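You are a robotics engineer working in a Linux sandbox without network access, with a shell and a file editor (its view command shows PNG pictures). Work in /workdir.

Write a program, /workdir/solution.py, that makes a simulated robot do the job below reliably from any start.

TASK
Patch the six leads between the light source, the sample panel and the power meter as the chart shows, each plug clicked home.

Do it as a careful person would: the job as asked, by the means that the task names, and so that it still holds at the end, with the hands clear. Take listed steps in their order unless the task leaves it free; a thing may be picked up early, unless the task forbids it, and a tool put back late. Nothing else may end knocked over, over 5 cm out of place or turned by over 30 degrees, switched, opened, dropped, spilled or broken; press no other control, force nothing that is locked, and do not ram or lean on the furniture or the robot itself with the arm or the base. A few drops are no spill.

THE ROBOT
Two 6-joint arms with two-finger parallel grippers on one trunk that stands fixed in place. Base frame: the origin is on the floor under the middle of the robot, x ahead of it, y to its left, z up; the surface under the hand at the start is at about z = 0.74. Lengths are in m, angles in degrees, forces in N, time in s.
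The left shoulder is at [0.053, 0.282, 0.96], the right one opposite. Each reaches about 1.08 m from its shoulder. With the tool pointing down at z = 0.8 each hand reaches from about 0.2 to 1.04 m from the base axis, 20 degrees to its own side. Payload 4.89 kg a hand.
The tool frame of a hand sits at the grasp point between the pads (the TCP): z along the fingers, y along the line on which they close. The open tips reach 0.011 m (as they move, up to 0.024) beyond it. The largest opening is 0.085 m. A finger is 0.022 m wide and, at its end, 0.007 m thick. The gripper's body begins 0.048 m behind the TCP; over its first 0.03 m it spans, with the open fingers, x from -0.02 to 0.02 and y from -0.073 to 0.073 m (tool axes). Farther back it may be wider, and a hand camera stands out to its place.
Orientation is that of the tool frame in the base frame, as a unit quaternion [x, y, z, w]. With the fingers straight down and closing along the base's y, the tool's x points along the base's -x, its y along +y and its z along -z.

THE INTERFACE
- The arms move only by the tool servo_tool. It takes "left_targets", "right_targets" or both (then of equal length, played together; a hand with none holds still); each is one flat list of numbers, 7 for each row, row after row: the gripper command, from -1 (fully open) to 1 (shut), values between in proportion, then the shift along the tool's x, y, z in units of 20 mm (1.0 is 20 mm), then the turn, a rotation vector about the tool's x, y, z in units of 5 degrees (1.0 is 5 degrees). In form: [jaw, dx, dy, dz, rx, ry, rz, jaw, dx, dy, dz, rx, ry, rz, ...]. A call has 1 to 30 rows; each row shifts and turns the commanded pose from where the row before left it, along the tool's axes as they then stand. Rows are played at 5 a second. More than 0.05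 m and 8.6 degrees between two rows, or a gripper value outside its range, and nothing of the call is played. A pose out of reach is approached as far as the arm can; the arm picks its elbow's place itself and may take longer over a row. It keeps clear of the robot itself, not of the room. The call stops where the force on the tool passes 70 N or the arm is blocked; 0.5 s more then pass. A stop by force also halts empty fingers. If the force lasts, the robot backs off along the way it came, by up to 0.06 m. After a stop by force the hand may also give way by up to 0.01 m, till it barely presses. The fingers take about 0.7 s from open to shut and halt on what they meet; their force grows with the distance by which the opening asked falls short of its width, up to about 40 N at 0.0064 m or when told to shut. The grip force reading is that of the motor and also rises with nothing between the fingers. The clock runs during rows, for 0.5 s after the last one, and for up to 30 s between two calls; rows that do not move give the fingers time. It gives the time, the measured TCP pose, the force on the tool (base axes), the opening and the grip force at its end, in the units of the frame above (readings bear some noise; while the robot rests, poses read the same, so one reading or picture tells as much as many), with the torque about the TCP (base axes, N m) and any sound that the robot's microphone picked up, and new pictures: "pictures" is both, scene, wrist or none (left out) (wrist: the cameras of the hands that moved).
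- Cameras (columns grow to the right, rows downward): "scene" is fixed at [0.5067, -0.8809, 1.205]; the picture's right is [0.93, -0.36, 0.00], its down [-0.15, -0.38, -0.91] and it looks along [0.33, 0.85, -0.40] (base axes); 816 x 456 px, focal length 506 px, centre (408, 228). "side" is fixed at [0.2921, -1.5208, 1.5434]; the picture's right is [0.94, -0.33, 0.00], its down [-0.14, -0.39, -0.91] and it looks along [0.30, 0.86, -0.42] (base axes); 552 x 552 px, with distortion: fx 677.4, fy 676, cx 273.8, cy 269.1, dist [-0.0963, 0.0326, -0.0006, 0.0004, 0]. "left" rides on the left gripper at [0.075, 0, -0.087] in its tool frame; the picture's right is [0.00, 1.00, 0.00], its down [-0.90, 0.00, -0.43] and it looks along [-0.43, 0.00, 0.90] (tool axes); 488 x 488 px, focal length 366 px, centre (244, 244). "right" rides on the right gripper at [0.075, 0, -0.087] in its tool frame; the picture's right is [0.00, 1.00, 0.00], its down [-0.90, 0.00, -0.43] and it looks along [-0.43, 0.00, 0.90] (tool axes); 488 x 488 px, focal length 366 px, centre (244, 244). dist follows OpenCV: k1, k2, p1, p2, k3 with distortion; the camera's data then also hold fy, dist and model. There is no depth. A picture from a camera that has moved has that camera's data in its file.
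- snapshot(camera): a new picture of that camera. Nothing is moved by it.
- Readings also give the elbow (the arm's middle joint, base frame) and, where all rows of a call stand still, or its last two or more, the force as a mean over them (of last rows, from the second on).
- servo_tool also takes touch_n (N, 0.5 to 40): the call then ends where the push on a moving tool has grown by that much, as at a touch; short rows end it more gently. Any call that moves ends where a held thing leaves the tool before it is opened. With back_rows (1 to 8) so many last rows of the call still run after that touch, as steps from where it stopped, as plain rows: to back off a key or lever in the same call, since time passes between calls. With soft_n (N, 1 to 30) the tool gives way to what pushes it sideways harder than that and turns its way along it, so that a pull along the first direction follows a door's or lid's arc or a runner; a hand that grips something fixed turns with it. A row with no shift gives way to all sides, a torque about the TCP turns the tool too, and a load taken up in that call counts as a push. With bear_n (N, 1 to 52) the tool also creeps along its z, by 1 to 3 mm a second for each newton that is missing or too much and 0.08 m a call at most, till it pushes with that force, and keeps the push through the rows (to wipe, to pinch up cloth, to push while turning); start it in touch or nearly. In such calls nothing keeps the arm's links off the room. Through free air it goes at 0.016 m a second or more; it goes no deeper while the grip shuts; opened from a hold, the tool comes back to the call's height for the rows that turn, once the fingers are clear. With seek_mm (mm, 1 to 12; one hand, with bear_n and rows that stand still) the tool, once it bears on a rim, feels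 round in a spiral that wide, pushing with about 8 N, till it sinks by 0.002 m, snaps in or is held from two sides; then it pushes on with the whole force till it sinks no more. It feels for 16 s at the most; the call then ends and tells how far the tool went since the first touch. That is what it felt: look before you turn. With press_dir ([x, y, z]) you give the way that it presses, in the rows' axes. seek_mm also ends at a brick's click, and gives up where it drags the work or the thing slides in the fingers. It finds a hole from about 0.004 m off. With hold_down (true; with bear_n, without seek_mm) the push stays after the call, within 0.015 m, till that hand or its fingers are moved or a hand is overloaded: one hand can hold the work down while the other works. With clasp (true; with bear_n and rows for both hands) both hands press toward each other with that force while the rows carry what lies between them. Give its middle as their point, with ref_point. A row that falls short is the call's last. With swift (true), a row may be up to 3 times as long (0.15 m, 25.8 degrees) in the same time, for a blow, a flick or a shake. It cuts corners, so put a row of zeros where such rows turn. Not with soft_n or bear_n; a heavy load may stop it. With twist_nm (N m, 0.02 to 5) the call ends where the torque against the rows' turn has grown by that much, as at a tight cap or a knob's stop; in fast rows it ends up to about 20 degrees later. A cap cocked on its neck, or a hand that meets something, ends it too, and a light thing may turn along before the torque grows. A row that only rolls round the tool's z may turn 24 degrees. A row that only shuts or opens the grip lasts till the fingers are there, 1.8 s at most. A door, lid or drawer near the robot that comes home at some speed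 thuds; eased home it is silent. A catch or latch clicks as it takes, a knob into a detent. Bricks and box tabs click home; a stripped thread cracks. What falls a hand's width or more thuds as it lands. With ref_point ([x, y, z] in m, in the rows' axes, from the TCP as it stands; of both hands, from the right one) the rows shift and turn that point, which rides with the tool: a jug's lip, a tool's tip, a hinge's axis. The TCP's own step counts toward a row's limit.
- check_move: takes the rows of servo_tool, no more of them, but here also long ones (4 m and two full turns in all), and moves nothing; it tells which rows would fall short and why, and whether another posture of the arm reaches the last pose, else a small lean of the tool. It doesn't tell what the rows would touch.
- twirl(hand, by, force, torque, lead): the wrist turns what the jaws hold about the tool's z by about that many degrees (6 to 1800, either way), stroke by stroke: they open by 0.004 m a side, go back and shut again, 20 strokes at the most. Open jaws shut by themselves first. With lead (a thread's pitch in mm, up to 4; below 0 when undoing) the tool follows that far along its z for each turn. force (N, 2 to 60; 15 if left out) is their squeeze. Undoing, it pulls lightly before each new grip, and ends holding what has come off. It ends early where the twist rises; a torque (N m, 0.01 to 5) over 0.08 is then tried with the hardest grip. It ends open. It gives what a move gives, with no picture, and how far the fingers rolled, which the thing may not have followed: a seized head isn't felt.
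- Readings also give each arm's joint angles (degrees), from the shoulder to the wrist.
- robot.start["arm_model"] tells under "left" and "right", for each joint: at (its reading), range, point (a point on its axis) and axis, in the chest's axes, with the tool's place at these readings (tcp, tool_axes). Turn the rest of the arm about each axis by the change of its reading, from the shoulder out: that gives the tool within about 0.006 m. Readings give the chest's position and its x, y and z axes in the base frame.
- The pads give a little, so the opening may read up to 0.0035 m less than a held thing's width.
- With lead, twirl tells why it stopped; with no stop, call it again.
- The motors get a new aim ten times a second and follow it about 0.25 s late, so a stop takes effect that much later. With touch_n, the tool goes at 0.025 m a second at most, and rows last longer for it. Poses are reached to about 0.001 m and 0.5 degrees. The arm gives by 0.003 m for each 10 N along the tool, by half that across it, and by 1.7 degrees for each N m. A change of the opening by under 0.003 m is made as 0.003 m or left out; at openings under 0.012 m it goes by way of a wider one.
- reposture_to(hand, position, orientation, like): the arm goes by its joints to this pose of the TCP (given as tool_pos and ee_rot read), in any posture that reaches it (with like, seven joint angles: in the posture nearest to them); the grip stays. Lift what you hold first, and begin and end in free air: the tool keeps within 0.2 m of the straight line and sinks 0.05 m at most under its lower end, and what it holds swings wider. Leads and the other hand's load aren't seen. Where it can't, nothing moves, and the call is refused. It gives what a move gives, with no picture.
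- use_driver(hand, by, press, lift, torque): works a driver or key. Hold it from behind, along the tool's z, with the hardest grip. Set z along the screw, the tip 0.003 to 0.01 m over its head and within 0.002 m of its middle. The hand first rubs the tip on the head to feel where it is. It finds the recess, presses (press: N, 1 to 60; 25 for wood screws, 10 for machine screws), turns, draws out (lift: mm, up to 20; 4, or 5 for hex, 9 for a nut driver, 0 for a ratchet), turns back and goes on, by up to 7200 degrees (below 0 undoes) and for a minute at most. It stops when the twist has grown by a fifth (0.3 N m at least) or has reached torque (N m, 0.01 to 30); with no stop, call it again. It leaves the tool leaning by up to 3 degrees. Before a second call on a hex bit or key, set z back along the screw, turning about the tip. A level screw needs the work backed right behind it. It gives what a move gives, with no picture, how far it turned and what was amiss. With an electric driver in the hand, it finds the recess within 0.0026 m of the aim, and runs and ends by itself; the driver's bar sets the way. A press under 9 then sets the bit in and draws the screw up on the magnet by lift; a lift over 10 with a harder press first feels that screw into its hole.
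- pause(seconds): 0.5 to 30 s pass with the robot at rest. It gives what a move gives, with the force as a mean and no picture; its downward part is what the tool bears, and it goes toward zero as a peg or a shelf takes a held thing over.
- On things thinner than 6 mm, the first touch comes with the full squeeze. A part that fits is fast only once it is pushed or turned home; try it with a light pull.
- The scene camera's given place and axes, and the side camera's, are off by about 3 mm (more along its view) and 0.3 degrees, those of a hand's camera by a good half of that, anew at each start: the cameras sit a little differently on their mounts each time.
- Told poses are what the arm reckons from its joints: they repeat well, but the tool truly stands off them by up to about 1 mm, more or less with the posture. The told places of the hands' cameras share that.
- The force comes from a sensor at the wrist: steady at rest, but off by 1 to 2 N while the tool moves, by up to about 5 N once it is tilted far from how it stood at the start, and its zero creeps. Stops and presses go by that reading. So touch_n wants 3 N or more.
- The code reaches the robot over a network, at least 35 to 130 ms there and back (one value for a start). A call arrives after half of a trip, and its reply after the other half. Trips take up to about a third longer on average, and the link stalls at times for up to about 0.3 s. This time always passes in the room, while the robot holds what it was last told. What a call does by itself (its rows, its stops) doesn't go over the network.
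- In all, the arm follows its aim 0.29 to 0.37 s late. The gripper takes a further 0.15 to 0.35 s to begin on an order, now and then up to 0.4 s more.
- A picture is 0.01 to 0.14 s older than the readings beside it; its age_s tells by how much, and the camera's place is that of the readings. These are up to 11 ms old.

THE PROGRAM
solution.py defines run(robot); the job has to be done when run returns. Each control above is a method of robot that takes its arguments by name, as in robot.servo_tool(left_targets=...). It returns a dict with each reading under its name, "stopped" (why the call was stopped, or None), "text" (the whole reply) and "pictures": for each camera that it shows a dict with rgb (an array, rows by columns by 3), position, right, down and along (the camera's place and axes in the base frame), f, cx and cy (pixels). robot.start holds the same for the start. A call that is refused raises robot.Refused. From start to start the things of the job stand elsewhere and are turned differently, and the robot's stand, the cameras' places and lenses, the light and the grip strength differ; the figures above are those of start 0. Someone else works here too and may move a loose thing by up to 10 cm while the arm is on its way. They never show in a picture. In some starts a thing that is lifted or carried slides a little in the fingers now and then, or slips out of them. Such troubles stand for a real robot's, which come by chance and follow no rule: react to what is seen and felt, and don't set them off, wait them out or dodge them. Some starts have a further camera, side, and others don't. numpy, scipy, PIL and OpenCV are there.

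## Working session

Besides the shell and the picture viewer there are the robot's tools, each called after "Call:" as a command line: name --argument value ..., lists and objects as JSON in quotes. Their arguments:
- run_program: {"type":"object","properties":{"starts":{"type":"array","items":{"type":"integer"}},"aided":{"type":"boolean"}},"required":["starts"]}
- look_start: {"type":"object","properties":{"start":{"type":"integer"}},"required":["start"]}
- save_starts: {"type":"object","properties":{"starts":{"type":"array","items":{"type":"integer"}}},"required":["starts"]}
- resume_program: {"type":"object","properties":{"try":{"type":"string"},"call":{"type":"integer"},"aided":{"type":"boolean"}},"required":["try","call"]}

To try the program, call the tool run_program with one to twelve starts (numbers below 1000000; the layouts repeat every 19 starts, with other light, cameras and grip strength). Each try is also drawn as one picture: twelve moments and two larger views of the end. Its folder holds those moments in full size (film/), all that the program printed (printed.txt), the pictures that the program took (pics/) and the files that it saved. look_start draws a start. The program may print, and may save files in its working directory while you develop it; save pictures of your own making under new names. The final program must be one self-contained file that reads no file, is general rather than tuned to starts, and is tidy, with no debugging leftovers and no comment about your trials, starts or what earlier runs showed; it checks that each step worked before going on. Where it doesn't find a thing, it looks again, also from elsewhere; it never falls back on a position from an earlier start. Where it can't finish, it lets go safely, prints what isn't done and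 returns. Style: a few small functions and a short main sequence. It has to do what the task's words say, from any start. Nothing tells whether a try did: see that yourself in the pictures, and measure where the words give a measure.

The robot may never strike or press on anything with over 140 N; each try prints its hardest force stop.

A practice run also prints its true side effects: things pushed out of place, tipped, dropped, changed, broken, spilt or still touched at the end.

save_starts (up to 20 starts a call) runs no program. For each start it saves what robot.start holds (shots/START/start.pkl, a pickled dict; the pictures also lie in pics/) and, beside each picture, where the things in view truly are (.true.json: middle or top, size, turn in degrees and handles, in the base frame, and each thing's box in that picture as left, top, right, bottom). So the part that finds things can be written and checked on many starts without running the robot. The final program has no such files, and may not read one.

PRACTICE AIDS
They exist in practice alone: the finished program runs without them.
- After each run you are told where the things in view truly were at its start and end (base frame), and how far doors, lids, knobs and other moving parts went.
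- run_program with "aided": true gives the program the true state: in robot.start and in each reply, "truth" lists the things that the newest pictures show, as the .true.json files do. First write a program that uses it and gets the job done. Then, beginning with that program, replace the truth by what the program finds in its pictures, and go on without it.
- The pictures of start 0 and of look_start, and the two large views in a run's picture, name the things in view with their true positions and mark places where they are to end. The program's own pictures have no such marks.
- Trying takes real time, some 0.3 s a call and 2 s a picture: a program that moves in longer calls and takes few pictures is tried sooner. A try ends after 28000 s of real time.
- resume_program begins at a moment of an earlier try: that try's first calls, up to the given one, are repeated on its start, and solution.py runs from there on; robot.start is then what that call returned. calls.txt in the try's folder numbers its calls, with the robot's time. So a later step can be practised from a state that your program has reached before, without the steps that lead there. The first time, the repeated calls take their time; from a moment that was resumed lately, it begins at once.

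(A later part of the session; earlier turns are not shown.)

```bash
cd /workdir; cat dev/p2_plugs.py
```

```text
@dataclass
class Plug:
    """A lying plug (or a stretch of its lead): its middle and the heading of its tip."""
    colour: str
    place: np.ndarray
    yaw: float
    score: float = 0.0

    def points(self, along, across):
        """A grid of points on the level of its axis, given in mm from its middle."""
        along, across = (grid.reshape(-1, 1) / 1000 for grid in np.meshgrid(along, across))
        return self.place + along * heading(self.yaw) + across * heading(self.yaw + 90.0)

    def moved(self, along):
        return replace(self, place=self.place + along * heading(self.yaw))

    def distance(self, other):
        return np.linalg.norm(self.place - other.place)


def skin(*parts):
    """Patches on a plug's sides and top: place (along, across, above), size with the facing (across, above), and kind.

    Each part is given by its two ends and its half widths there (mm), whether it is square, and whether it is coloured.
    """
    patches, turn = [], np.radians(np.arange(-45.0, 226.0, 22.5))
    for ends, halves, square, coloured in parts:
        shape = np.c_[np.cos(turn), np.sin(turn)]
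        shape = np.clip(1.42 * shape, -1, 1) * [1.0, PLUG_HEIGHT / PLUG_WIDTH] if square else shape
        for along in np.arange(ends[0] + 1, ends[1], 2):
            outline = shape * np.interp(along, ends, halves)
            patches += [(along, *middle, side[1], -side[0], coloured)
                        for middle, side in zip((outline[1:] + outline[:-1]) / 2, np.diff(outline, axis=0))]
    return np.array(patches)


SKIN = skin(((-41, -31), (1.3, 1.3), False, True), ((-31, -11), (2.0, 4.3), False, False),  # cable and boot
            ((-10, 18), (7.0, 7.0), True, True), ((19, 31), (5.6, 5.6), True, False))  # housing and nose


class BenchMap:
    """A part of the bench as if seen from straight above, in cells of 1 mm."""

    def __init__(self, view, low, high):
        self.view, self.corner = view, np.r_[low, BENCH + PLUG_HEIGHT / 2]
        x, y = np.meshgrid(*(np.arange(a, b, 0.001) for a, b in zip(low, high)), indexing="ij")
        pixels = view.pixels(np.dstack([x, y, np.full_like(x, self.corner[2])])).astype(np.float32)
        rgb = cv2.remap(view.rgb, pixels, None, cv2.INTER_LINEAR, borderValue=(0.8, 0.8, 0.8))
        self.colours = {name: cv2.GaussianBlur(layer, (0, 0), 1.0) for name, layer in colour_maps(rgb).items()}
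        self.vivid = cv2.GaussianBlur(vividness(rgb), (0, 0), 1.0)
        ground = cv2.morphologyEx(rgb.min(2), cv2.MORPH_CLOSE, np.ones((35, 35)))
        dark = np.clip((0.64 - rgb.max(2) / np.maximum(ground, 0.3)) / 0.18, 0, 1)
        self.dark = cv2.GaussianBlur(dark, (0, 0), 0.8) * (1 - self.vivid)

    def values(self, layer, points):
        """The layer where these points appear in it."""
        eye = self.view.eye
        flat = eye + (points - eye) * ((self.corner[2] - eye[2]) / (points[:, 2:] - eye[2]))
        return map_coordinates(layer, (flat - self.corner)[:, :2].T * 1000, order=1)

    def match(self, plug):
        """How well (-1 to 1) the map shows a plug at this pose; what other leads hide counts neither for nor against."""
        axes = np.array([heading(plug.yaw), heading(plug.yaw + 90.0), UP])
        points, facing = plug.place + SKIN[:, :3] @ axes / 1000, SKIN[:, 3:5] @ axes[1:] @ (self.view.eye - plug.place)
        own, dark, vivid = (self.values(layer, points) for layer in (self.colours[plug.colour], self.dark, self.vivid))
        fitting = np.where(SKIN[:, 5], own + vivid, 2 * dark + vivid - 0.5 * own) - 1
        spilling = self.values(self.colours[plug.colour], plug.points(np.arange(-8, 17, 4), [-12, 12])).mean()
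        return np.average(fitting, weights=np.maximum(facing, 1e-9)) - 0.3 * spilling

    def fit(self, colour, cell):
        """The best pose for a plug whose housing lies at this cell."""
        def plug_at(pose):
            return Plug(colour, self.corner + np.r_[pose[:2], 0] / 1000, wrap(3 * pose[2])).moved(-0.004)

        def misfit(pose):
            return -self.match(plug_at(pose))

        rough = min((np.r_[cell, yaw / 3] for yaw in range(0, 360, 10)), key=misfit)
        best = min((minimize(misfit, pose, method="Nelder-Mead",
                             options={"initial_simplex": pose + 3 * np.eye(4, 3), "xatol": 0.15, "fatol": 0.002})
                    for pose in (rough, rough + [0, 0, 60])), key=lambda result: result.fun)
        return replace(plug_at(best.x), score=-best.fun)

    def plugs(self, colour):
        """The plugs of one colour that are wholly in view, the clearest first."""
        solid, found = cv2.GaussianBlur(self.colours[colour], (0, 0), 6.0), []
        for _ in range(6):
            if solid.max() < 0.40:
                break
            cell = np.unravel_index(np.argmax(solid), solid.shape)
            plug = self.fit(colour, cell)
            cv2.circle(solid, (int(cell[1]), int(cell[0])), 13, 0.0, -1)
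            ends = self.view.pixels(plug.points([-28, 28], [0])) - self.view.middle
            if plug.score > 0.3 and np.abs(ends).max() < self.view.middle[0]:
                found.append(plug)
        found.sort(key=lambda plug: -plug.score)
        return [plug for k, plug in enumerate(found) if all(plug.distance(better) > 0.013 for better in found[:k])]

    def strangers(self, plug, along, across, above=0.004):
        """The share that other leads cover of a patch on or beside the plug (a span and offsets in mm)."""
        points = plug.points(np.arange(*along), across) + above * UP
        return np.mean(self.values(self.vivid, points) - self.values(self.colours[plug.colour], points))

    def crossed(self, plug):
        """Whether its own or another cable lies over the plug's housing, or another over its boot and along its side."""
        along = np.arange(-70, 50)
        own = np.array([self.values(self.colours[plug.colour], plug.points(along, [across]) + 0.005 * UP)
                        for across in (-12, 12)])
        beside = max(self.strangers(plug, (-11, 12), side * np.array([7, 8.5, 10]), 0.002) for side in (-1, 1))
        return (own.max(1).min() > 0.6 and -16 < along[own.argmax(1)].mean() < 18
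                or self.strangers(plug, (-9, 18), [-4, -2, 0, 2, 4], PLUG_HEIGHT / 2) > 0.04
                or beside > 0.45 and self.strangers(plug, (-40, -11), [-2, 0, 2]) > 0.03)

    def cable(self, plug):
        """Stretches of the plug's cable, with their distance ahead of its middle."""
        here = plug.moved(-0.031)
        for step in range(1, 30):
            ways = [replace(here, yaw=here.yaw + turn).moved(-0.005) for turn in (0, -8, 8, -16, 16, -27, 27, -40, 40)]
            seen = [self.values(self.colours[plug.colour], way.points([-9, -6, -3, 0, 3], [0])).mean() for way in ways]
            if max(seen) < 0.15:
                return
            here = ways[int(np.argmax(seen - 0.015 * np.arange(len(ways))))]
            if step % 3 == 0:
                yield -0.031 - 0.005 * step, here

    def stretches(self, colour):
        """Stretches of a lead's cable from all over the map."""
        def shown(part):
            return self.values(self.colours[colour], part.points(np.arange(-12, 13, 3), [0])).mean()

        line = self.colours[colour].copy()
        while line.max() > 0.45:
            cell = np.unravel_index(np.argmax(line), line.shape)
            cv2.circle(line, (int(cell[1]), int(cell[0])), 15, 0.0, -1)
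            part = max((Plug(colour, self.corner + np.r_[cell, 0] / 1000, yaw) for yaw in range(-90, 90, 10)), key=shown)
            if shown(part) > 0.4:
                yield part

    def pinch(self, part, along, cost, gap=STRADDLE, most_roll=9):
        """An upright grasp on a part of a lead; other cables on and beside the part add to its cost."""
        beside = self.values(self.vivid, part.points(np.arange(-11, 12), [-13, -10, -7, 7, 10, 13]) + 0.004 * UP).mean()
        cost += 2 * self.strangers(part, (-11, 12), [-3, 0, 3]) + beside
        return Grasp(part, along, wrap(2 * part.yaw) / 2, gap, 0.0, most_roll, cost=cost)

    def grasps(self, plug):
        """The ways to take hold of a plug: by its housing to carry it, else by its boot, nose or cable to slide it."""
        return [replace(by_housing(plug), cost=2.5 * self.crossed(plug)),
                self.pinch(plug.moved(-0.024), -0.024, 0.5, 0.014, 27),
                self.pinch(plug.moved(0.031), 0.031, 0.6, 0.017, 18),
                *(self.pinch(part, along, 2.1 - along) for along, part in self.cable(plug))]


@dataclass
class Grasp:
    """The fingers astride a part of a lying lead that is this far (along) ahead of its plug's middle."""
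    part: Plug
    along: float
    yaw: float
    gap: float
    lean: float
    most_roll: int = 0
    roll: float = 0.0
    cost: float = 0.0

    @property
    def on_cable(self):
        return self.along < -0.03

    def pose(self, height):
        """The tool's pose with the fingers' lowest corner this high over the bench."""
        axes, down = frame(self.yaw, self.lean, self.roll), frame(self.yaw, 0.0, self.roll)[:, 2]
        corner = np.abs(axes[2, :2]) @ [FINGER_HALF, self.gap / 2 + FINGER_THICK]
        tips = self.part.place + down / down[2] * (BENCH + height + corner - self.part.place[2])
        tips[:2] += 0.002 * down[:2]  # rolled, the lower finger is to meet the part first
        return tips - FINGERTIP * axes[:, 2], (self.yaw, self.lean, self.roll)

    def carried(self, plug, spot):
        """The same grasp once the plug has been taken to another spot."""
        turn = Rotation.from_euler("z", wrap(spot.yaw - plug.yaw), degrees=True)
        return replace(self, part=replace(self.part, place=spot.place + turn.apply(self.part.place - plug.place)),
                       yaw=self.yaw + wrap(spot.yaw - plug.yaw))


def by_housing(plug):
    return Grasp(plug, 0.0, plug.yaw, STRADDLE, LEAN)


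def by_front(plug):
    """A grasp on the front of the housing, which leaves its rear to the other hand."""
    return Grasp(plug.moved(0.02), 0.02, plug.yaw, STRADDLE, 0.0)


@dataclass
class Hold:
    """How a plug sits in the fingers: its middle in tool axes, and the lean of the tool that makes it level."""
    middle: np.ndarray
    lean: float

    @classmethod
    def at(cls, plug, position, angles):
        """The hold that fingers at this pose get on a lying plug."""
        return cls((plug.place - position) @ frame(*angles) * [1, 0, 1], angles[1])

    def point(self, along, across=0.0, above=0.0):
        return self.middle + np.array([along, across, above]) @ frame(0.0, self.lean)

    def pose(self, tip, yaw):
        """The tool's pose that puts the plug's tip there, level and pointing along yaw."""
        return tip - frame(yaw, self.lean) @ self.point(PLUG_TIP), (yaw, self.lean)

    def fit_to_insert(self):
        ahead = (frame(0.0, self.lean) @ (self.middle - [0.0, 0.0, FINGERTIP]))[0]
        return -0.004 < ahead < 0.012 and 4.0 < self.lean < 28.0


def measure_hold(hand, view, colour, expected):
    """The hold as the picture shows it; None if the plug is gone or back to front, or another cable hangs on its nose."""
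    def pixel(hold, *mark):
        return view.pixels(hand.position + hand.axes @ hold.point(*mark))

    def housing_rows(hold):
        return np.array([pixel(hold, -0.0105, 0.0, 0.0051)[1], pixel(hold, 0.018, 0.0, 0.0052)[1]])

    def hold_at(change):
        return Hold(expected.point(0.0015 * change[0], 0.0, 0.001 * change[1]), expected.lean + 4.0 * change[2])

    def shown(layer, alongs, acrosses):
        marks = np.array([hold.point(along / 1000, across / 1000, 0.004) for along in alongs for across in acrosses])
        return view.share(layer, hand.position + marks @ hand.axes.T)

    column = int(round(pixel(expected, 0.0)[0]))
    strip = view.rgb[:, column - 2:column + 3].mean(1, keepdims=True)
    coloured, light = colour_maps(strip)[colour][:, 0] > 0.5, (2 * strip.max(2) - strip.min(2))[:, 0]
    runs = np.flatnonzero(np.diff(np.r_[0, coloured | (light > 0.75), 0])).reshape(-1, 2)
    housings = [run for run in runs
                if 235 < run[0] < 340 and 35 < run[1] - run[0] < 95 and coloured[slice(*run)].mean() > 0.25]
    if not housings:
        LOGV("no hold", runs.tolist())  #DEV
        return None
    rows = [row - 5 + falling_edge(sign * light[row - 5:row + 5]) for row, sign in zip(housings[0], (-1, 1))]
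    fit = least_squares(lambda change: np.r_[housing_rows(hold_at(change)) - rows, change], np.zeros(3))
    hold, maps = hold_at(fit.x), colour_maps(view.rgb)
    foreign = shown(sum(maps.values()) - maps[colour], range(20, 28), (-3, 0, 3))
    blunt = min(shown(1.0 * (view.rgb.max(2) < 0.5), range(-22, -18), [across]) for across in (-4.6, 4.6))
    LOGV("hold", colour, np.round(rows, 1), fit.x * [1.5, 1, 4], fit.fun[:2], f"foreign {foreign:.3f} blunt {blunt:.2f}")  #DEV
    return hold if foreign < 0.12 and blunt < 0.7 else None
```

```bash
cd /workdir; head -c 29000 dev/p3_job.py
```

```text
# ---------------------------------------------------------------- the station

@dataclass
class Port:
    name: str
    places: dict  # as each hand sees it
    yaw: float = 0.0
    colour: str = ""
    filled: bool = False
    clicked: bool = False

    @property
    def place(self):
        return np.mean(list(self.places.values()), axis=0)

    def ahead(self, hand, distance):
        """The point this far in front of the socket."""
        seen = self.places.get(hand.name, self.place)
        return np.r_[seen[:2], BENCH + PORT_HEIGHT] - distance * heading(self.yaw)


def group_sockets(seen):
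    """The twelve ports from left to right, from each hand's sightings; None unless they make up the three boxes."""
    sideways = np.sort([place[1] for places in seen.values() for place in places])[::-1]
    groups = np.split(sideways, np.flatnonzero(np.diff(sideways) < -PORT_PITCH / 2) + 1)
    if len(groups) != len(PORT_NAMES):
        return None
    ports = []
    for name, group in zip(PORT_NAMES, groups):
        near = {hand: [place for place in places if group[-1] <= place[1] <= group[0]] for hand, places in seen.items()}
        ports.append(Port(name, {hand: np.median(places, axis=0) for hand, places in near.items() if places}))
    for box in (ports[:3], ports[3:9], ports[9:]):
        row = box[0].place - box[-1].place
        if abs(np.linalg.norm(row) - PORT_PITCH * (len(box) - 1)) > 0.01:
            return None
        for port in box:
            port.yaw = np.degrees(np.arctan2(-row[0], row[1]))
    return ports


def find_ports(hands):
    """Look along the fronts of the boxes with both hands, from other distances too if need be."""
    seen = {hand.name: [] for hand in hands}
    for forward in (0.76, 0.81, 0.70):
        for hand in hands:
            hand.alone().set_gap(WIDE)
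            views = [hand.look((np.array([forward, hand.side * aside - 0.08, 0.93]), (0.0, 35.0)))
                     for aside in (0.34, 0.19, 0.04)]
            calibrate(hand, views)
            seen[hand.name] += [place for view in views for place in find_sockets(view)]
        ports = group_sockets(seen)
        if ports:
            LOGV(*(f"{port.name} {port.yaw:.1f} {port.places}\n" for port in ports))  #DEV
            return ports
    raise Stuck("the twelve sockets were not found")


def assign_colours(hand, ports):
    """Read the chart, from other places too if need be, and give each port its lead's colour."""
    middle = np.mean([port.place for port in ports], axis=0)
    for back, aside, lean in ((0.13, 0.03, 65), (0.17, -0.06, 62), (0.17, 0.12, 62), (0.09, 0.0, 68), (0.22, 0.03, 70)):
        colours = read_chart(hand.look((np.array([middle[0] - back, middle[1] + aside, 1.0]), (0.0, lean))))
        if colours:
            for port, colour in zip(ports, colours):
                port.colour = colour
            return
    raise Stuck("the chart could not be read")


class Station:
    """The ports, what was last seen of the loose plugs in front of them, and what has been tried."""

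    def __init__(self, ports):
        self.ports = ports
        self.face = min(port.place[0] for port in ports)
        self.edge, self.middle = self.face - BENCH_DEPTH, np.mean([port.place[1] for port in ports])
        self.plugs, self.maps, self.tried, self.last = [], [], [], None

    def open_ports(self, colour=None):
        return [port for port in self.ports if not port.filled and colour in (None, port.colour)]

    def others(self, plug):
        return [other for other in self.plugs if other.colour != plug.colour or other.distance(plug) > 0.015]

    def mates(self, plug):
        return [other for other in self.others(plug) if other.colour == plug.colour]

    def tries(self, colour):
        return sum(grasp.part.colour == colour for grasp in self.tried)

    def map_around(self, view, place, size):
        return BenchMap(view, place[:2] - size, np.minimum(place[:2] + size, [self.face + 0.006, np.inf]))

    def loose_plugs(self, bench, colour):
        """The map's plugs of this colour, without those that sit in a port."""
        seated = [bench.view.meet(bench.view.pixels(port.place - 0.02 * heading(port.yaw)), bench.corner, UP)
                  for port in self.ports if port.filled and port.colour == colour]
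        return [plug for plug in bench.plugs(colour) if all(np.linalg.norm(plug.place - spot) > 0.015 for spot in seated)]

    def survey(self, hand):
        """Find the loose plugs from above; look from further places as long as some are missing."""
        self.plugs, self.maps = [], []
        hand.set_gap(WIDE)
        for back, aside, roll in ((0.19, 0.0, 0), (0.19, 0.0, -22), (0.19, 0.0, 22), (0.28, 0.1 * hand.side, 0)):
            spot = np.array([self.face - back, self.middle + aside, 1.11])
            while not hand.reaches(spot, (0.0, 0.0, roll)):
                spot[1] += 0.02 * hand.side
            hand.rise((spot, (0.0, 0.0, roll + np.degrees(np.arctan2(self.middle + aside - spot[1], 0.45)))))
            self.maps.append(self.map_around(hand.look(), np.array([self.face, self.middle]), np.array([0.36, 0.55])))
            for colour in HUES:
                known = [plug for plug in self.plugs if plug.colour == colour]
                wanted = len(self.open_ports(colour)) - len(known)
                if wanted:
                    self.plugs += [plug for plug in self.loose_plugs(self.maps[-1], colour)
                                   if all(plug.distance(other) > 0.015 for other in known)][:wanted]
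            if len(self.plugs) == len(self.open_ports()):
                break
        LOGV("survey", *(f"{p.colour[0]}({p.place[0]:.3f},{p.place[1]:.3f},{p.yaw:.0f},{p.score:.1f})" for p in self.plugs))  #DEV

    def has_room(self, grasp, loose=()):
        """Whether the gripper fits there beside the boxes, the seated plugs and these loose ones."""
        position, angles = grasp.pose(0.0)
        points = position + (GRIPPER + np.sign(GRIPPER) * [0.0, (grasp.gap - STRADDLE) / 2, 0.0]) @ frame(*angles).T
        hit = (points[:, 0] > self.face - 0.0015) & (points[:, 2] < BENCH + BOX_HEIGHT)
        for port in self.ports:
            offset = points - port.place
            hit |= port.filled & (offset[:, 0] > -0.055) & (np.abs(offset[:, 1]) < 0.012) & (offset[:, 2] < 0.009)
        for plug in loose:
            along, across, above = np.array([heading(plug.yaw), heading(plug.yaw + 90.0), UP]) @ (points - plug.place).T
            half = np.interp(along, [-0.025, -0.012, -0.01, PLUG_TIP], [0.002, 0.004, 0.007, 0.007], 0.0, 0.0)
            hit |= (np.abs(across) < half) & (above < 0.8 * half)
        return not hit.any()

    def fitted(self, hand, grasp, loose, spare):
        """The grasp, rolled just enough away from the boxes; None if it has no room or is out of reach."""
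        for roll in range(0, grasp.most_roll + 1, 3):
            rolled = replace(grasp, roll=-roll * np.sign(grasp.yaw))
            if self.has_room(rolled, loose):
                return rolled if all(hand.reaches(*rolled.pose(height), spare) for height in (0.0, HOVER)) else None
        return None

    def best_grasp(self, hand, grasps, loose, spare=0.0):
        """The most promising of these grasps that the hand can make; what failed in the same place counts against one."""
        def failures(grasp):
            near = 0.02 if grasp.on_cable else 0.008
            return sum(old.along == grasp.along and old.part.distance(grasp.part) < near for old in self.tried)

        grasps = sorted((replace(grasp, cost=grasp.cost + 1.3 * failures(grasp)) for grasp in grasps
                         if self.tries(grasp.part.colour) < MOST_TRIES), key=lambda grasp: grasp.cost)
        return next(filter(None, (self.fitted(hand, grasp, loose, spare) for grasp in grasps)), None)

    def can_take(self, hand, grasp):
        """Whether the hand can make this grasp, even if the plug ends up a little nearer to the boxes."""
        nearer = replace(grasp, part=replace(grasp.part, place=grasp.part.place + 0.006 * heading(0.0)))
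        return hand.reaches(*nearer.pose(HOVER), 0.012) and self.has_room(nearer)

    def best_spot(self, plug, spots, usable, effort):
        """The clearest and nearest usable one of these places for the plug; a cable is better drawn than pushed."""
        def cost(spot):
            patch = spot.points(np.arange(-35, 40, 3), np.arange(-18, 19, 3))
            patch = patch[np.linalg.norm(patch - plug.moved(0.004).place, axis=1) > 0.02]
            backward = max(0.0, (plug.place - spot.place) @ heading(plug.yaw))
            covered = max(bench.values(bench.vivid, patch).mean() for bench in self.maps)
            return (2 * covered + effort * spot.distance(plug) + 2 * backward + abs(wrap(spot.yaw - plug.yaw)) / 1000
                    + 0.15 * sum(spot.distance(other) < 0.045 for other in others))

        others = self.others(plug)
        spots = sorted((spot for spot in spots if self.edge + 0.055 < spot.place[0] < self.face - 0.06), key=cost)
        return next((spot for spot in spots if usable(spot) and self.has_room(by_housing(spot), others)), None)

    def free_spot(self, plug, hand, taker=None, way=by_housing):
        """A clear place where the hand can lay the plug that it holds, and the taker can take it in this way."""
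        def usable(spot):
            return self.can_take(hand, by_housing(spot)) and self.can_take(taker or hand, way(spot))

        spots = [Plug(plug.colour, np.array([self.face - back, self.middle + aside, plug.place[2]]), share * plug.yaw)
                 for back in np.arange(0.08, 0.215, 0.015) for aside in np.arange(-0.34, 0.35, 0.02)
                 for share in (1.0, 0.5, 0.0)]
        return self.best_spot(plug, spots, usable, 1.5) or replace(plug, place=np.r_[self.face - 0.15, plug.place[1:]])


# ---------------------------------------------------------------- handling loose plugs

def close_look(hand, station, plug, grasp):
    """The plug as seen from just above it (None if it is no longer there), and the map around it."""
    over = replace(grasp, part=plug)
    hand.set_gap(STRADDLE)
    bench = station.map_around(hand.look(over.pose(HOVER + 0.05), over.pose(HOVER)), plug.place, 0.08)
    same = [seen for seen in station.loose_plugs(bench, plug.colour) if seen.distance(plug) < 0.02]
    LOGV("close", *(f"({p.place[0]:.4f},{p.place[1]:.4f},{p.yaw:.1f},{p.score:.2f},{bench.crossed(p)})" for p in same))  #DEV
    return (same[0] if same else None), bench


def take(hand, grasp, level):
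    """Feel for the bench astride the part and shut the fingers this high over it; whether they got down that far."""
    slope = abs(np.sin(np.radians(grasp.roll)))
    path = [grasp.pose(HOVER), grasp.pose(HOVER if grasp.roll else 0.02)]
    if abs(grasp.yaw - hand.angles[0]) > 25:
        path = [(hand.position + 0.06 * UP, hand.angles), grasp.pose(HOVER + 0.06), *path]
    hand.set_gap(grasp.gap)
    hand.move(*path)
    hand.move(grasp.pose(-0.003), touch_n=4)
    landed = hand.position[2] - grasp.pose(0.0)[0][2]
    LOGV("touch", round(landed * 1000, 1))  #DEV
    if landed < 0.0055:
        free = landed + (0.0013 if landed > 0.002 else 0.0005)  # so as not to rub a cable that a finger stands on
        hand.move(grasp.pose(max(level - slope * (grasp.gap / 2 + FINGER_THICK), free) - 0.003 * slope))
        hand.grip(0.0)
        LOGV("gap", round(hand.gap * 1000, 1))  #DEV
    return hand.shut


def take_housing(hand, station, grasp):
    """Take a plug by its housing, with the fingers rolled to suit if it stands on an edge; the plug as held, or None."""
    if take(hand, grasp, 0.0035) and hand.gap > PLUG_WIDTH + 0.002:
        raised = replace(grasp.part, place=grasp.part.place + 0.0034 * UP)
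        for rolled in (replace(grasp, part=raised, gap=STRADDLE + 0.002, roll=roll) for roll in (30.0, -30.0)):
            if station.has_room(rolled, station.others(raised)) and hand.reaches(*rolled.pose(HOVER)):
                LOGV("on edge", rolled.roll)  #DEV
                hand.grip(rolled.gap)
                hand.ease((hand.position - 0.04 * frame(hand.angles[0], 0.0, hand.angles[2])[:, 2], hand.angles))
                if take(hand, rolled, 0.0) and lies_flat(hand):
                    return raised
        return None
    return grasp.part if hand.holds and hand.gap > PLUG_HEIGHT - 0.001 else None


def take_hanging(hand, grasp):
    """Shut the fingers on a cable that hangs from the bench's edge, a hand's width further down."""
    position, angles = grasp.pose(-0.1)
    before = position - 0.08 * heading(0.0)
    hand.move((before + 0.3 * UP, angles), (before, angles))
    hand.move((position, angles), touch_n=5)
    hand.grip(0.0)
    LOGV("gap", round(hand.gap * 1000, 1))  #DEV
    hand.ease((position - 0.045 * heading(0.0), angles), (position + [-0.045, 0.0, 0.16], angles))
    return hand.holds


def lies_flat(hand):
    """Whether the fingers hold a plug's housing squarely by its width."""
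    return hand.holds and abs(hand.gap - PLUG_WIDTH) < 0.00095


def lies_on_side(hand):
    return hand.holds and abs(hand.gap - PLUG_HEIGHT - 0.0005) < 0.0015


def let_go(hand, station, gap=STRADDLE + 0.002):
    """Open the fingers and draw them out toward the ports, so that a loop that lies round one of them goes slack."""
    hand.grip(gap)
    out = hand.position - 0.05 * frame(hand.angles[0], 0.0, hand.angles[2])[:, 2]
    clear = np.array([np.clip(station.face - 0.1, out[0] - 0.04, out[0] + 0.07), out[1], max(BENCH + 0.17, out[2])])
    hand.ease((out, hand.angles), (clear if hand.reaches(clear, hand.angles) else np.r_[out[:2], clear[2]], hand.angles))
    if hand.snared():
        raise Interrupted(hand, "a cable hangs on a finger")


def lifted(hand, station):
    """The first pose of a carry: above the seated plugs and away from the boxes."""
    return np.array([min(hand.position[0], station.face - 0.07), hand.position[1], BENCH + CARRY]), hand.angles


def pull_clear(hand, station, bench, plug):
    """Draw the held plug out from under cables that lie over its nose or its boot."""
    start, forward, ahead = hand.position, heading(plug.yaw), by_housing(plug.moved(0.05))
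    if bench.strangers(plug, (19, 29), [-2, 0, 2]) > 0.08:
        LOGV("back out")  #DEV
        hand.ease((start + 0.002 * UP - 0.033 * forward, hand.angles))
    if (bench.strangers(plug, (-60, -7), [-2, 0, 2]) > 0.025 and ahead.part.place[0] < station.face - 0.06
            and station.has_room(ahead) and hand.reaches(*ahead.pose(0.0))):
        LOGV("draw on")  #DEV
        hand.ease((hand.position + 0.01 * UP, hand.angles), (start + 0.012 * UP + 0.05 * forward, hand.angles))


def lay_down(hand, station, hold, spot):
    """Carry the held plug to a spot on the bench, lower it till it touches and let go."""
    tip = spot.moved(PLUG_TIP).place
    path = [hold.pose(tip + height * UP, spot.yaw) for height in (0.08, 0.014)]
    hand.ease(lifted(hand, station), *path)
    hand.move(hold.pose(tip - 0.003 * UP, spot.yaw), touch_n=3)
    let_go(hand, station)
    station.last = spot


def put_back(hand, station):
    """Give way to what pulls at the hand, and set down whatever its fingers hold, clear of the boxes."""
    pull = np.linalg.norm(hand.force)
    if pull > 6.0:
        hand.shift(0.03 * hand.force / pull, touch_n=SNAG)
    if hand.position[2] < BENCH:
        hand.shift(-0.05 * heading(0.0), touch_n=15)
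        hand.shift(UP * (BENCH + CARRY - hand.position[2]), touch_n=15)
    elif hand.holds:
        hand.shift([min(0.0, station.face - 0.115 - hand.position[0]), 0.0, 0.0], touch_n=15)
        hand.shift(UP * (BENCH + FINGERTIP - hand.position[2]), touch_n=3)
    let_go(hand, station)


def shake_off(hand, station, aside, tilt):
    """Tilt the open fingers low over the bench and raise them, so that a cable that hangs on one of them slips off."""
    low = np.array([station.face - 0.11, aside, BENCH + 0.14])
    hand.shift((low[2] - hand.position[2]) * UP, touch_n=SNAG)
    hand.set_gap(WIDE)
    hand.move((low, hand.angles), (low, tilt), touch_n=SNAG)
    hand.shift(0.15 * UP, touch_n=6)


def slide(hand, station, plug, grasp, crossed):
    """Slide a plug along the bench to a place nearby where it can be picked up, out from under a cable if need be."""
    def usable(spot):
        end, outward = grasp.carried(plug, spot), np.sign(grasp.along) * heading(grasp.part.yaw)
        return ((not crossed and not grasp.on_cable or (end.part.place - grasp.part.place) @ outward > 0.04)
                and end.part.place[0] > station.edge + 0.015 and hand.reaches(*end.pose(HOVER)) and station.has_room(end)
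                and any(station.can_take(taker, by_housing(spot)) for taker in (hand, hand.other)))

    spots = [replace(plug, place=plug.place + by * heading(way), yaw=yaw) for by in (0.02, 0.032, 0.045, 0.06, 0.08, 0.11)
             for way in range(0, 360, 20) for yaw in {plug.yaw, np.clip(plug.yaw, -95.0, 95.0)}]
    spot = station.best_spot(plug, spots, usable, 6.0)
    LOGV("slide", spot and f"({spot.place[0]:.3f},{spot.place[1]:.3f},{spot.yaw:.0f})")  #DEV
    if spot:
        if take(hand, grasp, 0.0 if grasp.on_cable else 0.003) and grasp.on_cable == (hand.gap < 0.005):
            height = hand.position[2] - grasp.pose(0.0)[0][2] + 0.002
            hand.move(grasp.pose(height), grasp.carried(plug, spot).pose(height), step=0.006, touch_n=12)
            station.last = spot
        let_go(hand, station, grasp.gap + 0.002)


def fish(hand, station, grasp):
    """Lift a lead by its cable till the plug at its end hangs free, and lay it out along the bench."""
    LOGV("JOB", grasp.part.colour, "fish", hand.name, 0.0, 0.0)  #DEV
    LOGV(f"fish{grasp.part.place[:2].round(2)}{grasp.part.yaw}")  #DEV
    station.tried.append(grasp)
    hand.alone().move(grasp.pose(0.2))
    if take_hanging(hand, grasp) if grasp.lean else take(hand, grasp, 0.0):
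        top = np.array([station.face - 0.13, hand.position[1], BENCH + 0.33])
        inward = np.sign(station.middle - top[1])
        with suppress(Interrupted):
            hand.ease((hand.position + 0.02 * UP, hand.angles), (top, (grasp.yaw, 0.0)))
        hand.ease((top + [0.0, 0.2 * inward, -0.29], (grasp.yaw if abs(grasp.yaw) > 45 else -70.0 * inward, 0.0)))
    let_go(hand, station)


def pass_over(giver, station, plug):
    """Pass a plug that lies on its side to the other hand, the two at right angles; the new, flat hold or None."""
    def pose(hand, back=0.0):
        angles = (0.0, holds[hand].lean, -45.0 * hand.side)
        return meeting - frame(*angles) @ (holds[hand].middle + back * UP), angles

    taker, plug = giver.other, close_look(giver.alone(), station, plug, by_front(plug))[0]
    if not plug or not station.fitted(giver, by_front(plug), (), 0.0):
        return None
    if not (take(giver, by_front(plug), 0.003) and lies_on_side(giver)):
        return let_go(giver, station)
    meeting = np.array([station.face - 0.17, np.clip(plug.place[1], -0.15, 0.1), BENCH + 0.13])
    holds = {giver: Hold.at(plug, giver.position, giver.angles),
             taker: Hold.at(plug, *by_housing(plug.moved(-0.007)).pose(0.0025))}
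    giver.ease(lifted(giver, station), pose(giver))
    taker.set_gap(0.036)
    taker.move(pose(taker, 0.12), pose(taker, 0.03))
    taker.move(pose(taker), touch_n=6)
    if not taker.reply["stopped"]:
        taker.grip(0.0)
    LOGV("passed", round(taker.gap * 1000, 1))  #DEV
    keeper = taker if taker.holds and taker.gap > PLUG_HEIGHT - 0.001 else giver
    keeper.other.grip(STRADDLE)
    keeper.other.move(pose(keeper.other, 0.08))
    keeper.alone().ease(holds[keeper].pose(meeting + PLUG_TIP * heading(0.0), 0.0))
    return holds[taker] if lies_flat(taker) else put_back(keeper, station)


# ---------------------------------------------------------------- plugging in

def press_home(hand, station, port):
    """Push a plug that sticks in its socket the rest of the way, with the fingers behind its housing."""
    behind = port.ahead(hand, 0.056) - 0.003 * UP - frame(port.yaw, LEAN) @ [0.0, 0.0, FINGERTIP]
    hand.set_gap(STRADDLE)
    hand.move((behind + 0.07 * UP, (port.yaw, LEAN)), (behind + 0.02 * UP, (port.yaw, LEAN)))
    hand.move((behind, (port.yaw, LEAN)), touch_n=6)
    hand.grip(0.009)
    hand.shift(0.032 * heading(port.yaw), step=0.002, touch_n=40)
    hand.shift(-(0.003 if hand.reply["stopped"] else 0.018) * heading(port.yaw))
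    port.clicked = port.clicked or "snap" in hand.heard
    let_go(hand, station)


def push_in(hand, hold, port, seek):
    """Feed the held plug into the socket and push, harder each time, till it latches; how deep its tip is then."""
    def tip():
        return hand.position + hand.axes @ hold.point(PLUG_TIP)

    def depth():
        return (tip() - port.ahead(hand, 0.0)) @ forward

    forward = heading(port.yaw)
    hand.move(*(hold.pose(port.ahead(hand, distance), port.yaw) for distance in (0.013, -0.007)), step=0.003, touch_n=12)
    LOGV("fed", round(depth() * 1000, 1))  #DEV
    if -0.004 < depth() < 0.003:
        hand.play([[0.0] * 6] * 3, bear_n=10, seek_mm=seek, press_dir=(forward @ hand.axes).tolist())
        LOGV("sought", round(depth() * 1000, 1))  #DEV
    for goal in (0.017, 0.0215, 0.026):
        if depth() < 0.002 or "snap" in hand.heard:
            break
        hand.move(hold.pose(tip() + (goal - depth()) * forward, port.yaw), step=0.003, touch_n=40)
        LOGV("pushed", port.name, hand.heard, round(depth() * 1000, 1))  #DEV
        if not hand.reply["stopped"]:
            hand.shift((depth() - goal) * forward)
    return depth()


def insert(hand, station, hold, port):
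    """Carry the held plug to its port and click it home; lay it down again if it won't go in."""
    waiting = port.ahead(hand, 0.03) + 0.02 * UP
    path = [lifted(hand, station), hold.pose(waiting - 0.025 * heading(port.yaw) + 0.02 * UP, port.yaw)]
    for seek in (4, 7):
        hand.ease(*path, hold.pose(waiting, port.yaw))
        seen = measure_hold(hand, hand.look(), port.colour, hold)
        if not seen or not seen.fit_to_insert():
            break
        hold, hand.heard = seen, ""
        port.filled = push_in(hand, hold, port, seek) > 0.007 or "snap" in hand.heard
        if port.filled:
            port.clicked = "snap" in hand.heard
            let_go(hand, station)
            if not port.clicked:
                LOGV("press home")  #DEV
                press_home(hand, station, port)
            return
        path = [(hand.position - 0.025 * heading(port.yaw), hand.angles)]
    lying = Plug(port.colour, np.r_[hand.position[:2], BENCH + PLUG_HEIGHT / 2], port.yaw)
    lay_down(hand, station, hold, station.free_spot(lying, hand))


def stands_out(view, port, hand):
    """How far a port's plug is short of home, by the strip between its housing and the plate's top; None if it is gone."""
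    top = Plug(port.colour, port.ahead(hand, 0.0) + UP * PLUG_HEIGHT / 2, port.yaw)
    own, sight = colour_maps(view.rgb)[port.colour], top.place - view.eye
    if view.share(own, top.points(np.arange(-27, -11), [-3, 0, 3])) < 0.3:
        return None
    white, coloured = (np.array([view.share(layer, top.points([along], range(-4, 5))) for along in range(8, -19, -1)])
                       for layer in (view.rgb.min(2), own * np.ptp(view.rgb, axis=2)))
    strip = (falling_edge(-coloured) - falling_edge(white[:8])) / 1000
    return strip + (PLATE[1] - PLUG_HEIGHT) / 2 * sight[0] / sight[2] - HOME_GAP


def inspect(hands, station, tolerance):
    """Press home the plugs that stand out, and count a port as open if its plug is gone; whether all was in order."""
    in_order = True
    for box in (station.ports[:3], station.ports[3:6], station.ports[6:9], station.ports[9:]):
        hand = max(hands, key=lambda hand: hand.side * (box[1].place[1] + 0.07)).alone()
        hand.set_gap(WIDE)
        view = hand.look((box[1].ahead(hand, 0.07) + 0.12 * UP, (0.0, 25.0)))
        for port in box:
            out = stands_out(view, port, hand)
            LOGV("inspect", port.name, out and round(out * 1000, 2))  #DEV
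            port.filled, hand.heard = out is not None, ""
            port.clicked = port.clicked and port.filled
            if port.filled and (out > tolerance or not port.clicked):
                press_home(hand, station, port)
                in_order = False
    return in_order and not station.open_ports()


# ---------------------------------------------------------------- the job

def serves(hand, port):
    return hand.reaches(port.place + [-0.02, 0.0, 0.03], (port.yaw, LEAN))


def urgency(station, plug):
    """How soon a plug should be dealt with.

    First comes one that was just moved, then those at the bench's edge and beside the boxes, then the mate of a seated
    one, then lead by lead from the front, since the loop of a lead sweeps over what lies before it. Of a lead's two plugs
    the one that lies further back goes first, so that its cable doesn't cross the other.
    """
    clearance, last = station.face - plug.place[0], station.last
    behind = sum(np.sign((mate.place - plug.place) @ heading(plug.yaw)) for mate in station.mates(plug))
    return (0.9 * bool(last and last.colour == plug.colour and last.distance(plug) < 0.03)
            + 0.8 * (plug.moved(-0.09).place[0] < station.edge) + (clearance < 0.09) * (1.0 - 9 * clearance)
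            + 0.3 * (len(station.open_ports(plug.colour)) == 1) + clearance + 0.06 * behind
            - 0.1 * max(station.tries(plug.colour) - 6, 0))


def bother(station, plug, port, hands):
    """What speaks against this port for the plug: plugs under it, and a mate that must cross over or change hands."""
    cost = 0.25 * sum(other.place[0] > station.face - 0.1 and abs(other.place[1] - port.place[1]) < 0.04
                      for other in station.others(plug))
    for mate, rest in zip(station.mates(plug), [rest for rest in station.open_ports(plug.colour) if rest is not port]):
        cost += 0.04 * ((plug.place[1] > mate.place[1]) != (port.place[1] > rest.place[1]))
        cost += 0.08 * (not any(hand.reaches(*by_housing(mate).pose(HOVER)) and serves(hand, rest) for hand in hands))
    return cost


def choose(station, hands):
    """The next hand, plug, port and grasp, or None."""
    options = []
    for plug in station.plugs:
        grasps = max(station.maps, key=lambda bench: bench.match(plug)).grasps(plug)
        for hand in hands:
            grasp = station.best_grasp(hand, grasps, station.others(plug), spare=0.007)
            for port in station.open_ports(plug.colour) if grasp else ():
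                indirect = bool(grasp.along or not serves(hand, port))
                cost = 0.1 * grasp.cost + 0.08 * indirect - 0.02 * hand.side * plug.place[1]
                cost += bother(station, plug, port, hands) - urgency(station, plug)
                options.append((cost, hand, plug, port, grasp))
    return min(options, key=lambda option: option[0])[1:] if options else None


def choose_cable(station, hands, only_hanging):
    """A hand and a grasp on the cable of a lead that has a plug out of sight, or None."""
    known = station.plugs + [port for port in station.ports if port.filled]
    for colour in HUES:
        ends = [end.place for end in known if end.colour == colour]
        parts = [(bench, part) for bench in station.maps for part in bench.stretches(colour)] if len(ends) < 2 else []
        grasps = [Grasp(part.moved((station.edge + 0.012 - part.place[0]) / heading(part.yaw)[0]), -0.3, 0.0, WIDE, 45.0)
                  for _, part in parts if 0.01 < part.place[0] - station.edge < 0.03 and abs(part.yaw) < 65]
        if grasps or not only_hanging:
            grasps += [bench.pinch(part, -0.3, 2 * part.place[0] - sum(np.linalg.norm(part.place - end) for end in ends))
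                       for bench, part in parts if station.edge + 0.02 < part.place[0] < station.face - 0.09]
        options = [(hand, grasp) for hand in hands if (grasp := station.best_grasp(hand, grasps, station.plugs, 0.03))]
        if options:
            return min(options, key=lambda option: option[1].cost - 0.1 * option[0].side * option[1].part.place[1])
    return None


def deliver(hand, station, bench, plug, port):
    """Plug in the plug just taken, or lay it where it can be taken better; lay it down too if its cable catches."""
    hold, on_side = Hold.at(plug, hand.position, hand.angles), lies_on_side(hand)
    next_hand = hand if serves(hand.other if on_side else hand, port) else hand.other
    try:
        pull_clear(hand, station, bench, plug)
        if lies_flat(hand) and next_hand is hand:
            return insert(hand, station, hold, port)
        LOGV("relay")  #DEV
        lay_down(hand, station, hold, station.free_spot(plug, hand, next_hand, by_front if on_side else by_housing))
    except Interrupted as trouble:
        LOGV("snag", trouble)  #DEV
        if not hand.holds:
            raise
        retur
```

```bash
cd /workdir; tail -c +29001 dev/p3_job.py
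```

```text
n lay_down(hand, station, hold, station.free_spot(plug, hand))
    hold = on_side and pass_over(next_hand, station, station.last)
    return hold and insert(next_hand.other, station, hold, port)


def work_on(station, hand, plug, port, grasp):
    """One step toward patching a port: free the plug, hand it on or plug it in."""
    LOGV("JOB", plug.colour, port.name, hand.name, round(grasp.along, 3), grasp.roll)  #DEV
    hand.alone()
    planned, bench, station.last = grasp, None, None
    if not grasp.on_cable:
        plug, bench = close_look(hand, station, plug, grasp)
        grasp = plug and station.best_grasp(hand, bench.grasps(plug), station.others(plug))
    station.tried.append(grasp or planned)
    if not grasp:
        return
    LOGV("grasp", round(grasp.along, 3), grasp.roll)  #DEV
    if grasp.along:
        slide(hand, station, plug, grasp, bench and bench.crossed(plug))
    elif held := take_housing(hand, station, grasp):
        deliver(hand, station, bench, held, port)
    else:
        let_go(hand, station)


def next_step(station, hands):
    """Look over the bench and do what is most pressing; whether there was anything to do."""
    station.survey(min(hands[::-1], key=lambda hand: hand.parked).alone())
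    job = choose(station, hands)
    cable = choose_cable(station, hands, only_hanging=bool(job))
    if cable:
        fish(cable[0], station, cable[1])
    elif job:
        work_on(station, *job)
    return bool(cable or job)


def recover(hand, station):
    """Set down what the hand holds and park it; shake off a cable that keeps it from there."""
    aside = hand.position[1] + 0.2 * hand.force[1] / max(np.linalg.norm(hand.force), SNAG)
    for tilt in (None, None, *TILTS, *TILTS):
        with suppress(Interrupted):
            if tilt and not hand.holds:
                LOGV("shake", tilt)  #DEV
                shake_off(hand, station, aside, tilt)
            put_back(hand, station)
            return hand.park()
    raise Stuck(f"the {hand.name} hand is caught")


def patch_all(station, hands):
    """Work on the open ports for as long as a plug can be found and reached, and check the result."""
    checks = 0
    for _ in range(MOST_STEPS):
        try:
            if station.open_ports() and next_step(station, hands):
                continue
            checks += 1
            if inspect(hands, station, 0.0007 if checks == 1 else 0.0013) or checks >= 4:
                return
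        except Interrupted as trouble:
            LOGV("interrupted", trouble)  #DEV
            print(f"Freeing the {trouble.hand.name} hand: {trouble}")
            recover(trouble.hand, station)
            if trouble.hand.other.holds:
                recover(trouble.hand.other, station)


def run(robot):
    hands, ports = [Hand(robot, "left"), Hand(robot, "right")], []
    hands[1].other, hands[0].other = hands
    try:
        ports = find_ports(hands)
        assign_colours(hands[1], ports)
        patch_all(Station(ports), hands)
    except (Stuck, Interrupted) as trouble:
        print("Stopped:", trouble)
    for hand in hands:
        with suppress(Interrupted):
            hand.set_gap(max(hand.gap, STRADDLE))
            hand.park()
    missing = [port.name for port in ports if not port.clicked] if ports else PORT_NAMES
    print("Not patched: " + ", ".join(missing) if missing else "All six leads are patched.")
```

```bash
cd /workdir; ls runs | tail -20; cat dev/mkres.py; sed -n '/^def run/,$p' solution.py | tail -60; mkdir -p dev/v11; cp dev/p?_*.py dev/v11/
```

```text
026_start2
027_start136
028_start136
029_start136
030_start136
031_start136
032_start136
033_start152
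033_start155
033_start156
033_start157
033_start160
033_start163
033_start171
033_start174
033_start175
033_start179
033_start182
033_start193
034_start152
"""mkres.py RUN open,ports : a tail that resumes patch_all with the ports and cameras logged in RUN"""
import sys,re
L=open(f'/workdir/runs/{sys.argv[1]}/log.txt').read().split('\n')
cams=[[float(x)/1000 for x in re.findall(r'\[(.*?)\]',l)[-1].split()] for l in L if l.startswith('fingers')][-2:]
ports=[(m[1],m[3].replace('array','np.array'),m[2]) for l in L if (m:=re.match(r"\s*(A|B|C|X|Y|Z|\d IN|\d OUT) (-?[\d.]+) (\{.*\})",l))]
print(open('/workdir/dev/dbg_res.py').read())
print(f'''
def run(robot):
    hands = hands_of(robot)
    for hand, camera in zip(hands, {cams}):
        hand.camera = np.array(camera)
    ports = [{", ".join(f'Port("{n}", {p}, {y})' for n,p,y in ports)}]
    for p, c in zip(ports, 'yellow orange purple orange green yellow red purple blue blue green red'.split()):
        p.colour = c
        p.filled = p.clicked = p.name.replace(" ", "") not in {sys.argv[2].split(",")}
    patch_all(Station(ports), hands)
    for hand in hands:
        hand.park()
    print([p.name for p in ports if not p.clicked])
''')
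def run(robot):
    hands, ports = [Hand(robot, "left"), Hand(robot, "right")], []
    hands[1].other, hands[0].other = hands
    try:
        ports = find_ports(hands)
        assign_colours(hands[1], ports)
        patch_all(Station(ports), hands)
    except (Stuck, Interrupted) as trouble:
        print("Stopped:", trouble)
    for hand in hands:
        with suppress(Interrupted):
            hand.set_gap(max(hand.gap, STRADDLE))
            hand.park()
    missing = [port.name for port in ports if not port.clicked] if ports else PORT_NAMES
    print("Not patched: " + ", ".join(missing) if missing else "All six leads are patched.")


np.set_printoptions(precision=4, suppress=True, linewidth=200)
_LOGFILE = open('log.txt', 'w')
def LOGV(*a):
    print(*a, file=_LOGFILE, flush=True)
def LOG(hand, n, options):
    r = hand.reply
    extra = [l for l in r['text'].split('\n') if not l.startswith(('left', 'right', 'chest', 't:'))]
    LOG.calls += 1
    LOGV(f"  #{LOG.calls} t={r['t']} {hand.name[0]} n={n} p={hand.position} a={hand.angles.round(1)} f={hand.force} g={hand.gap*1000:.1f}",
          {k: v for k, v in options.items() if k != 'press_dir'} or '', 'PIC' if r.get('pictures') else '',
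          ' | '.join(e.replace('the force on the tool changed by as much as was asked; the commanded pose now lies on the row\'s line, as far along as the tool got','TOUCH')[:260] for e in extra), r.get('heard') or '')
    if r.get('pictures') and r.get('truth'):
        import json; print(json.dumps([LOG.calls, r['truth']], default=lambda a: np.asarray(a).tolist()), file=_TRUTH, flush=True)
LOG.calls = 0
_TRUTH = open('truth.jsonl', 'w')



def hands_of(robot):
    hands = []
    for name in ("left", "right"):
        robot.start.setdefault("pictures", {})
        robot.start["pictures"] = dict(robot.start["pictures"] or {})
        robot.start["pictures"].update(robot.snapshot(camera=name)["pictures"])
        hands.append(Hand(robot, name))
        hands[-1].set_gap(hands[-1].gap)
    hands[1].other, hands[0].other = hands
    return hands


def run(robot):
    hands = hands_of(robot)
    for hand, camera in zip(hands, [[0.0776627, -0.0022576999999999996, -0.08835599999999999], [0.07596040000000001, 0.0009006, -0.0884167]]):
        hand.camera = np.array(camera)
    ports = [Port("A", {'left': np.array([0.9058, 0.2058, 0.7857])}, -0.0), Port("B", {'left': np.array([0.9058, 0.1618, 0.7857])}, -0.0), Port("C", {'left': np.array([0.9058, 0.1178, 0.7857])}, -0.0), Port("1 IN", {'left': np.array([0.9053, 0.0098, 0.786 ]), 'right': np.array([0.9053, 0.0093, 0.7863])}, -0.1), Port("1 OUT", {'left': np.array([ 0.9053, -0.034 ,  0.7859]), 'right': np.array([ 0.9058, -0.0345,  0.7858])}, -0.1), Port("2 IN", {'left': np.array([ 0.9054, -0.078 ,  0.786 ]), 'right': np.array([ 0.906 , -0.0784,  0.7858])}, -0.1), Port("2 OUT", {'left': np.array([ 0.9055, -0.122 ,  0.7859]), 'right': np.array([ 0.9053, -0.1224,  0.7861])}, -0.1), Port("3 IN", {'left': np.array([ 0.9055, -0.166 ,  0.7859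]), 'right': np.array([ 0.9049, -0.1664,  0.7864])}, -0.1), Port("3 OUT", {'left': np.array([ 0.9057, -0.21  ,  0.7858]), 'right': np.array([ 0.9043, -0.2103,  0.7864])}, -0.1), Port("X", {'right': np.array([ 0.9057, -0.3185,  0.7855])}, -0.5), Port("Y", {'right': np.array([ 0.9054, -0.3625,  0.7855])}, -0.5), Port("Z", {'right': np.array([ 0.905 , -0.4065,  0.7855])}, -0.5)]
    for p, c in zip(ports, 'yellow orange purple orange green yellow red purple blue blue green red'.split()):
        p.colour = c
        p.filled = p.clicked = p.name.replace(" ", "") not in ['Y']
    patch_all(Station(ports), hands)
    for hand in hands:
        hand.park()
    print([p.name for p in ports if not p.clicked])
```

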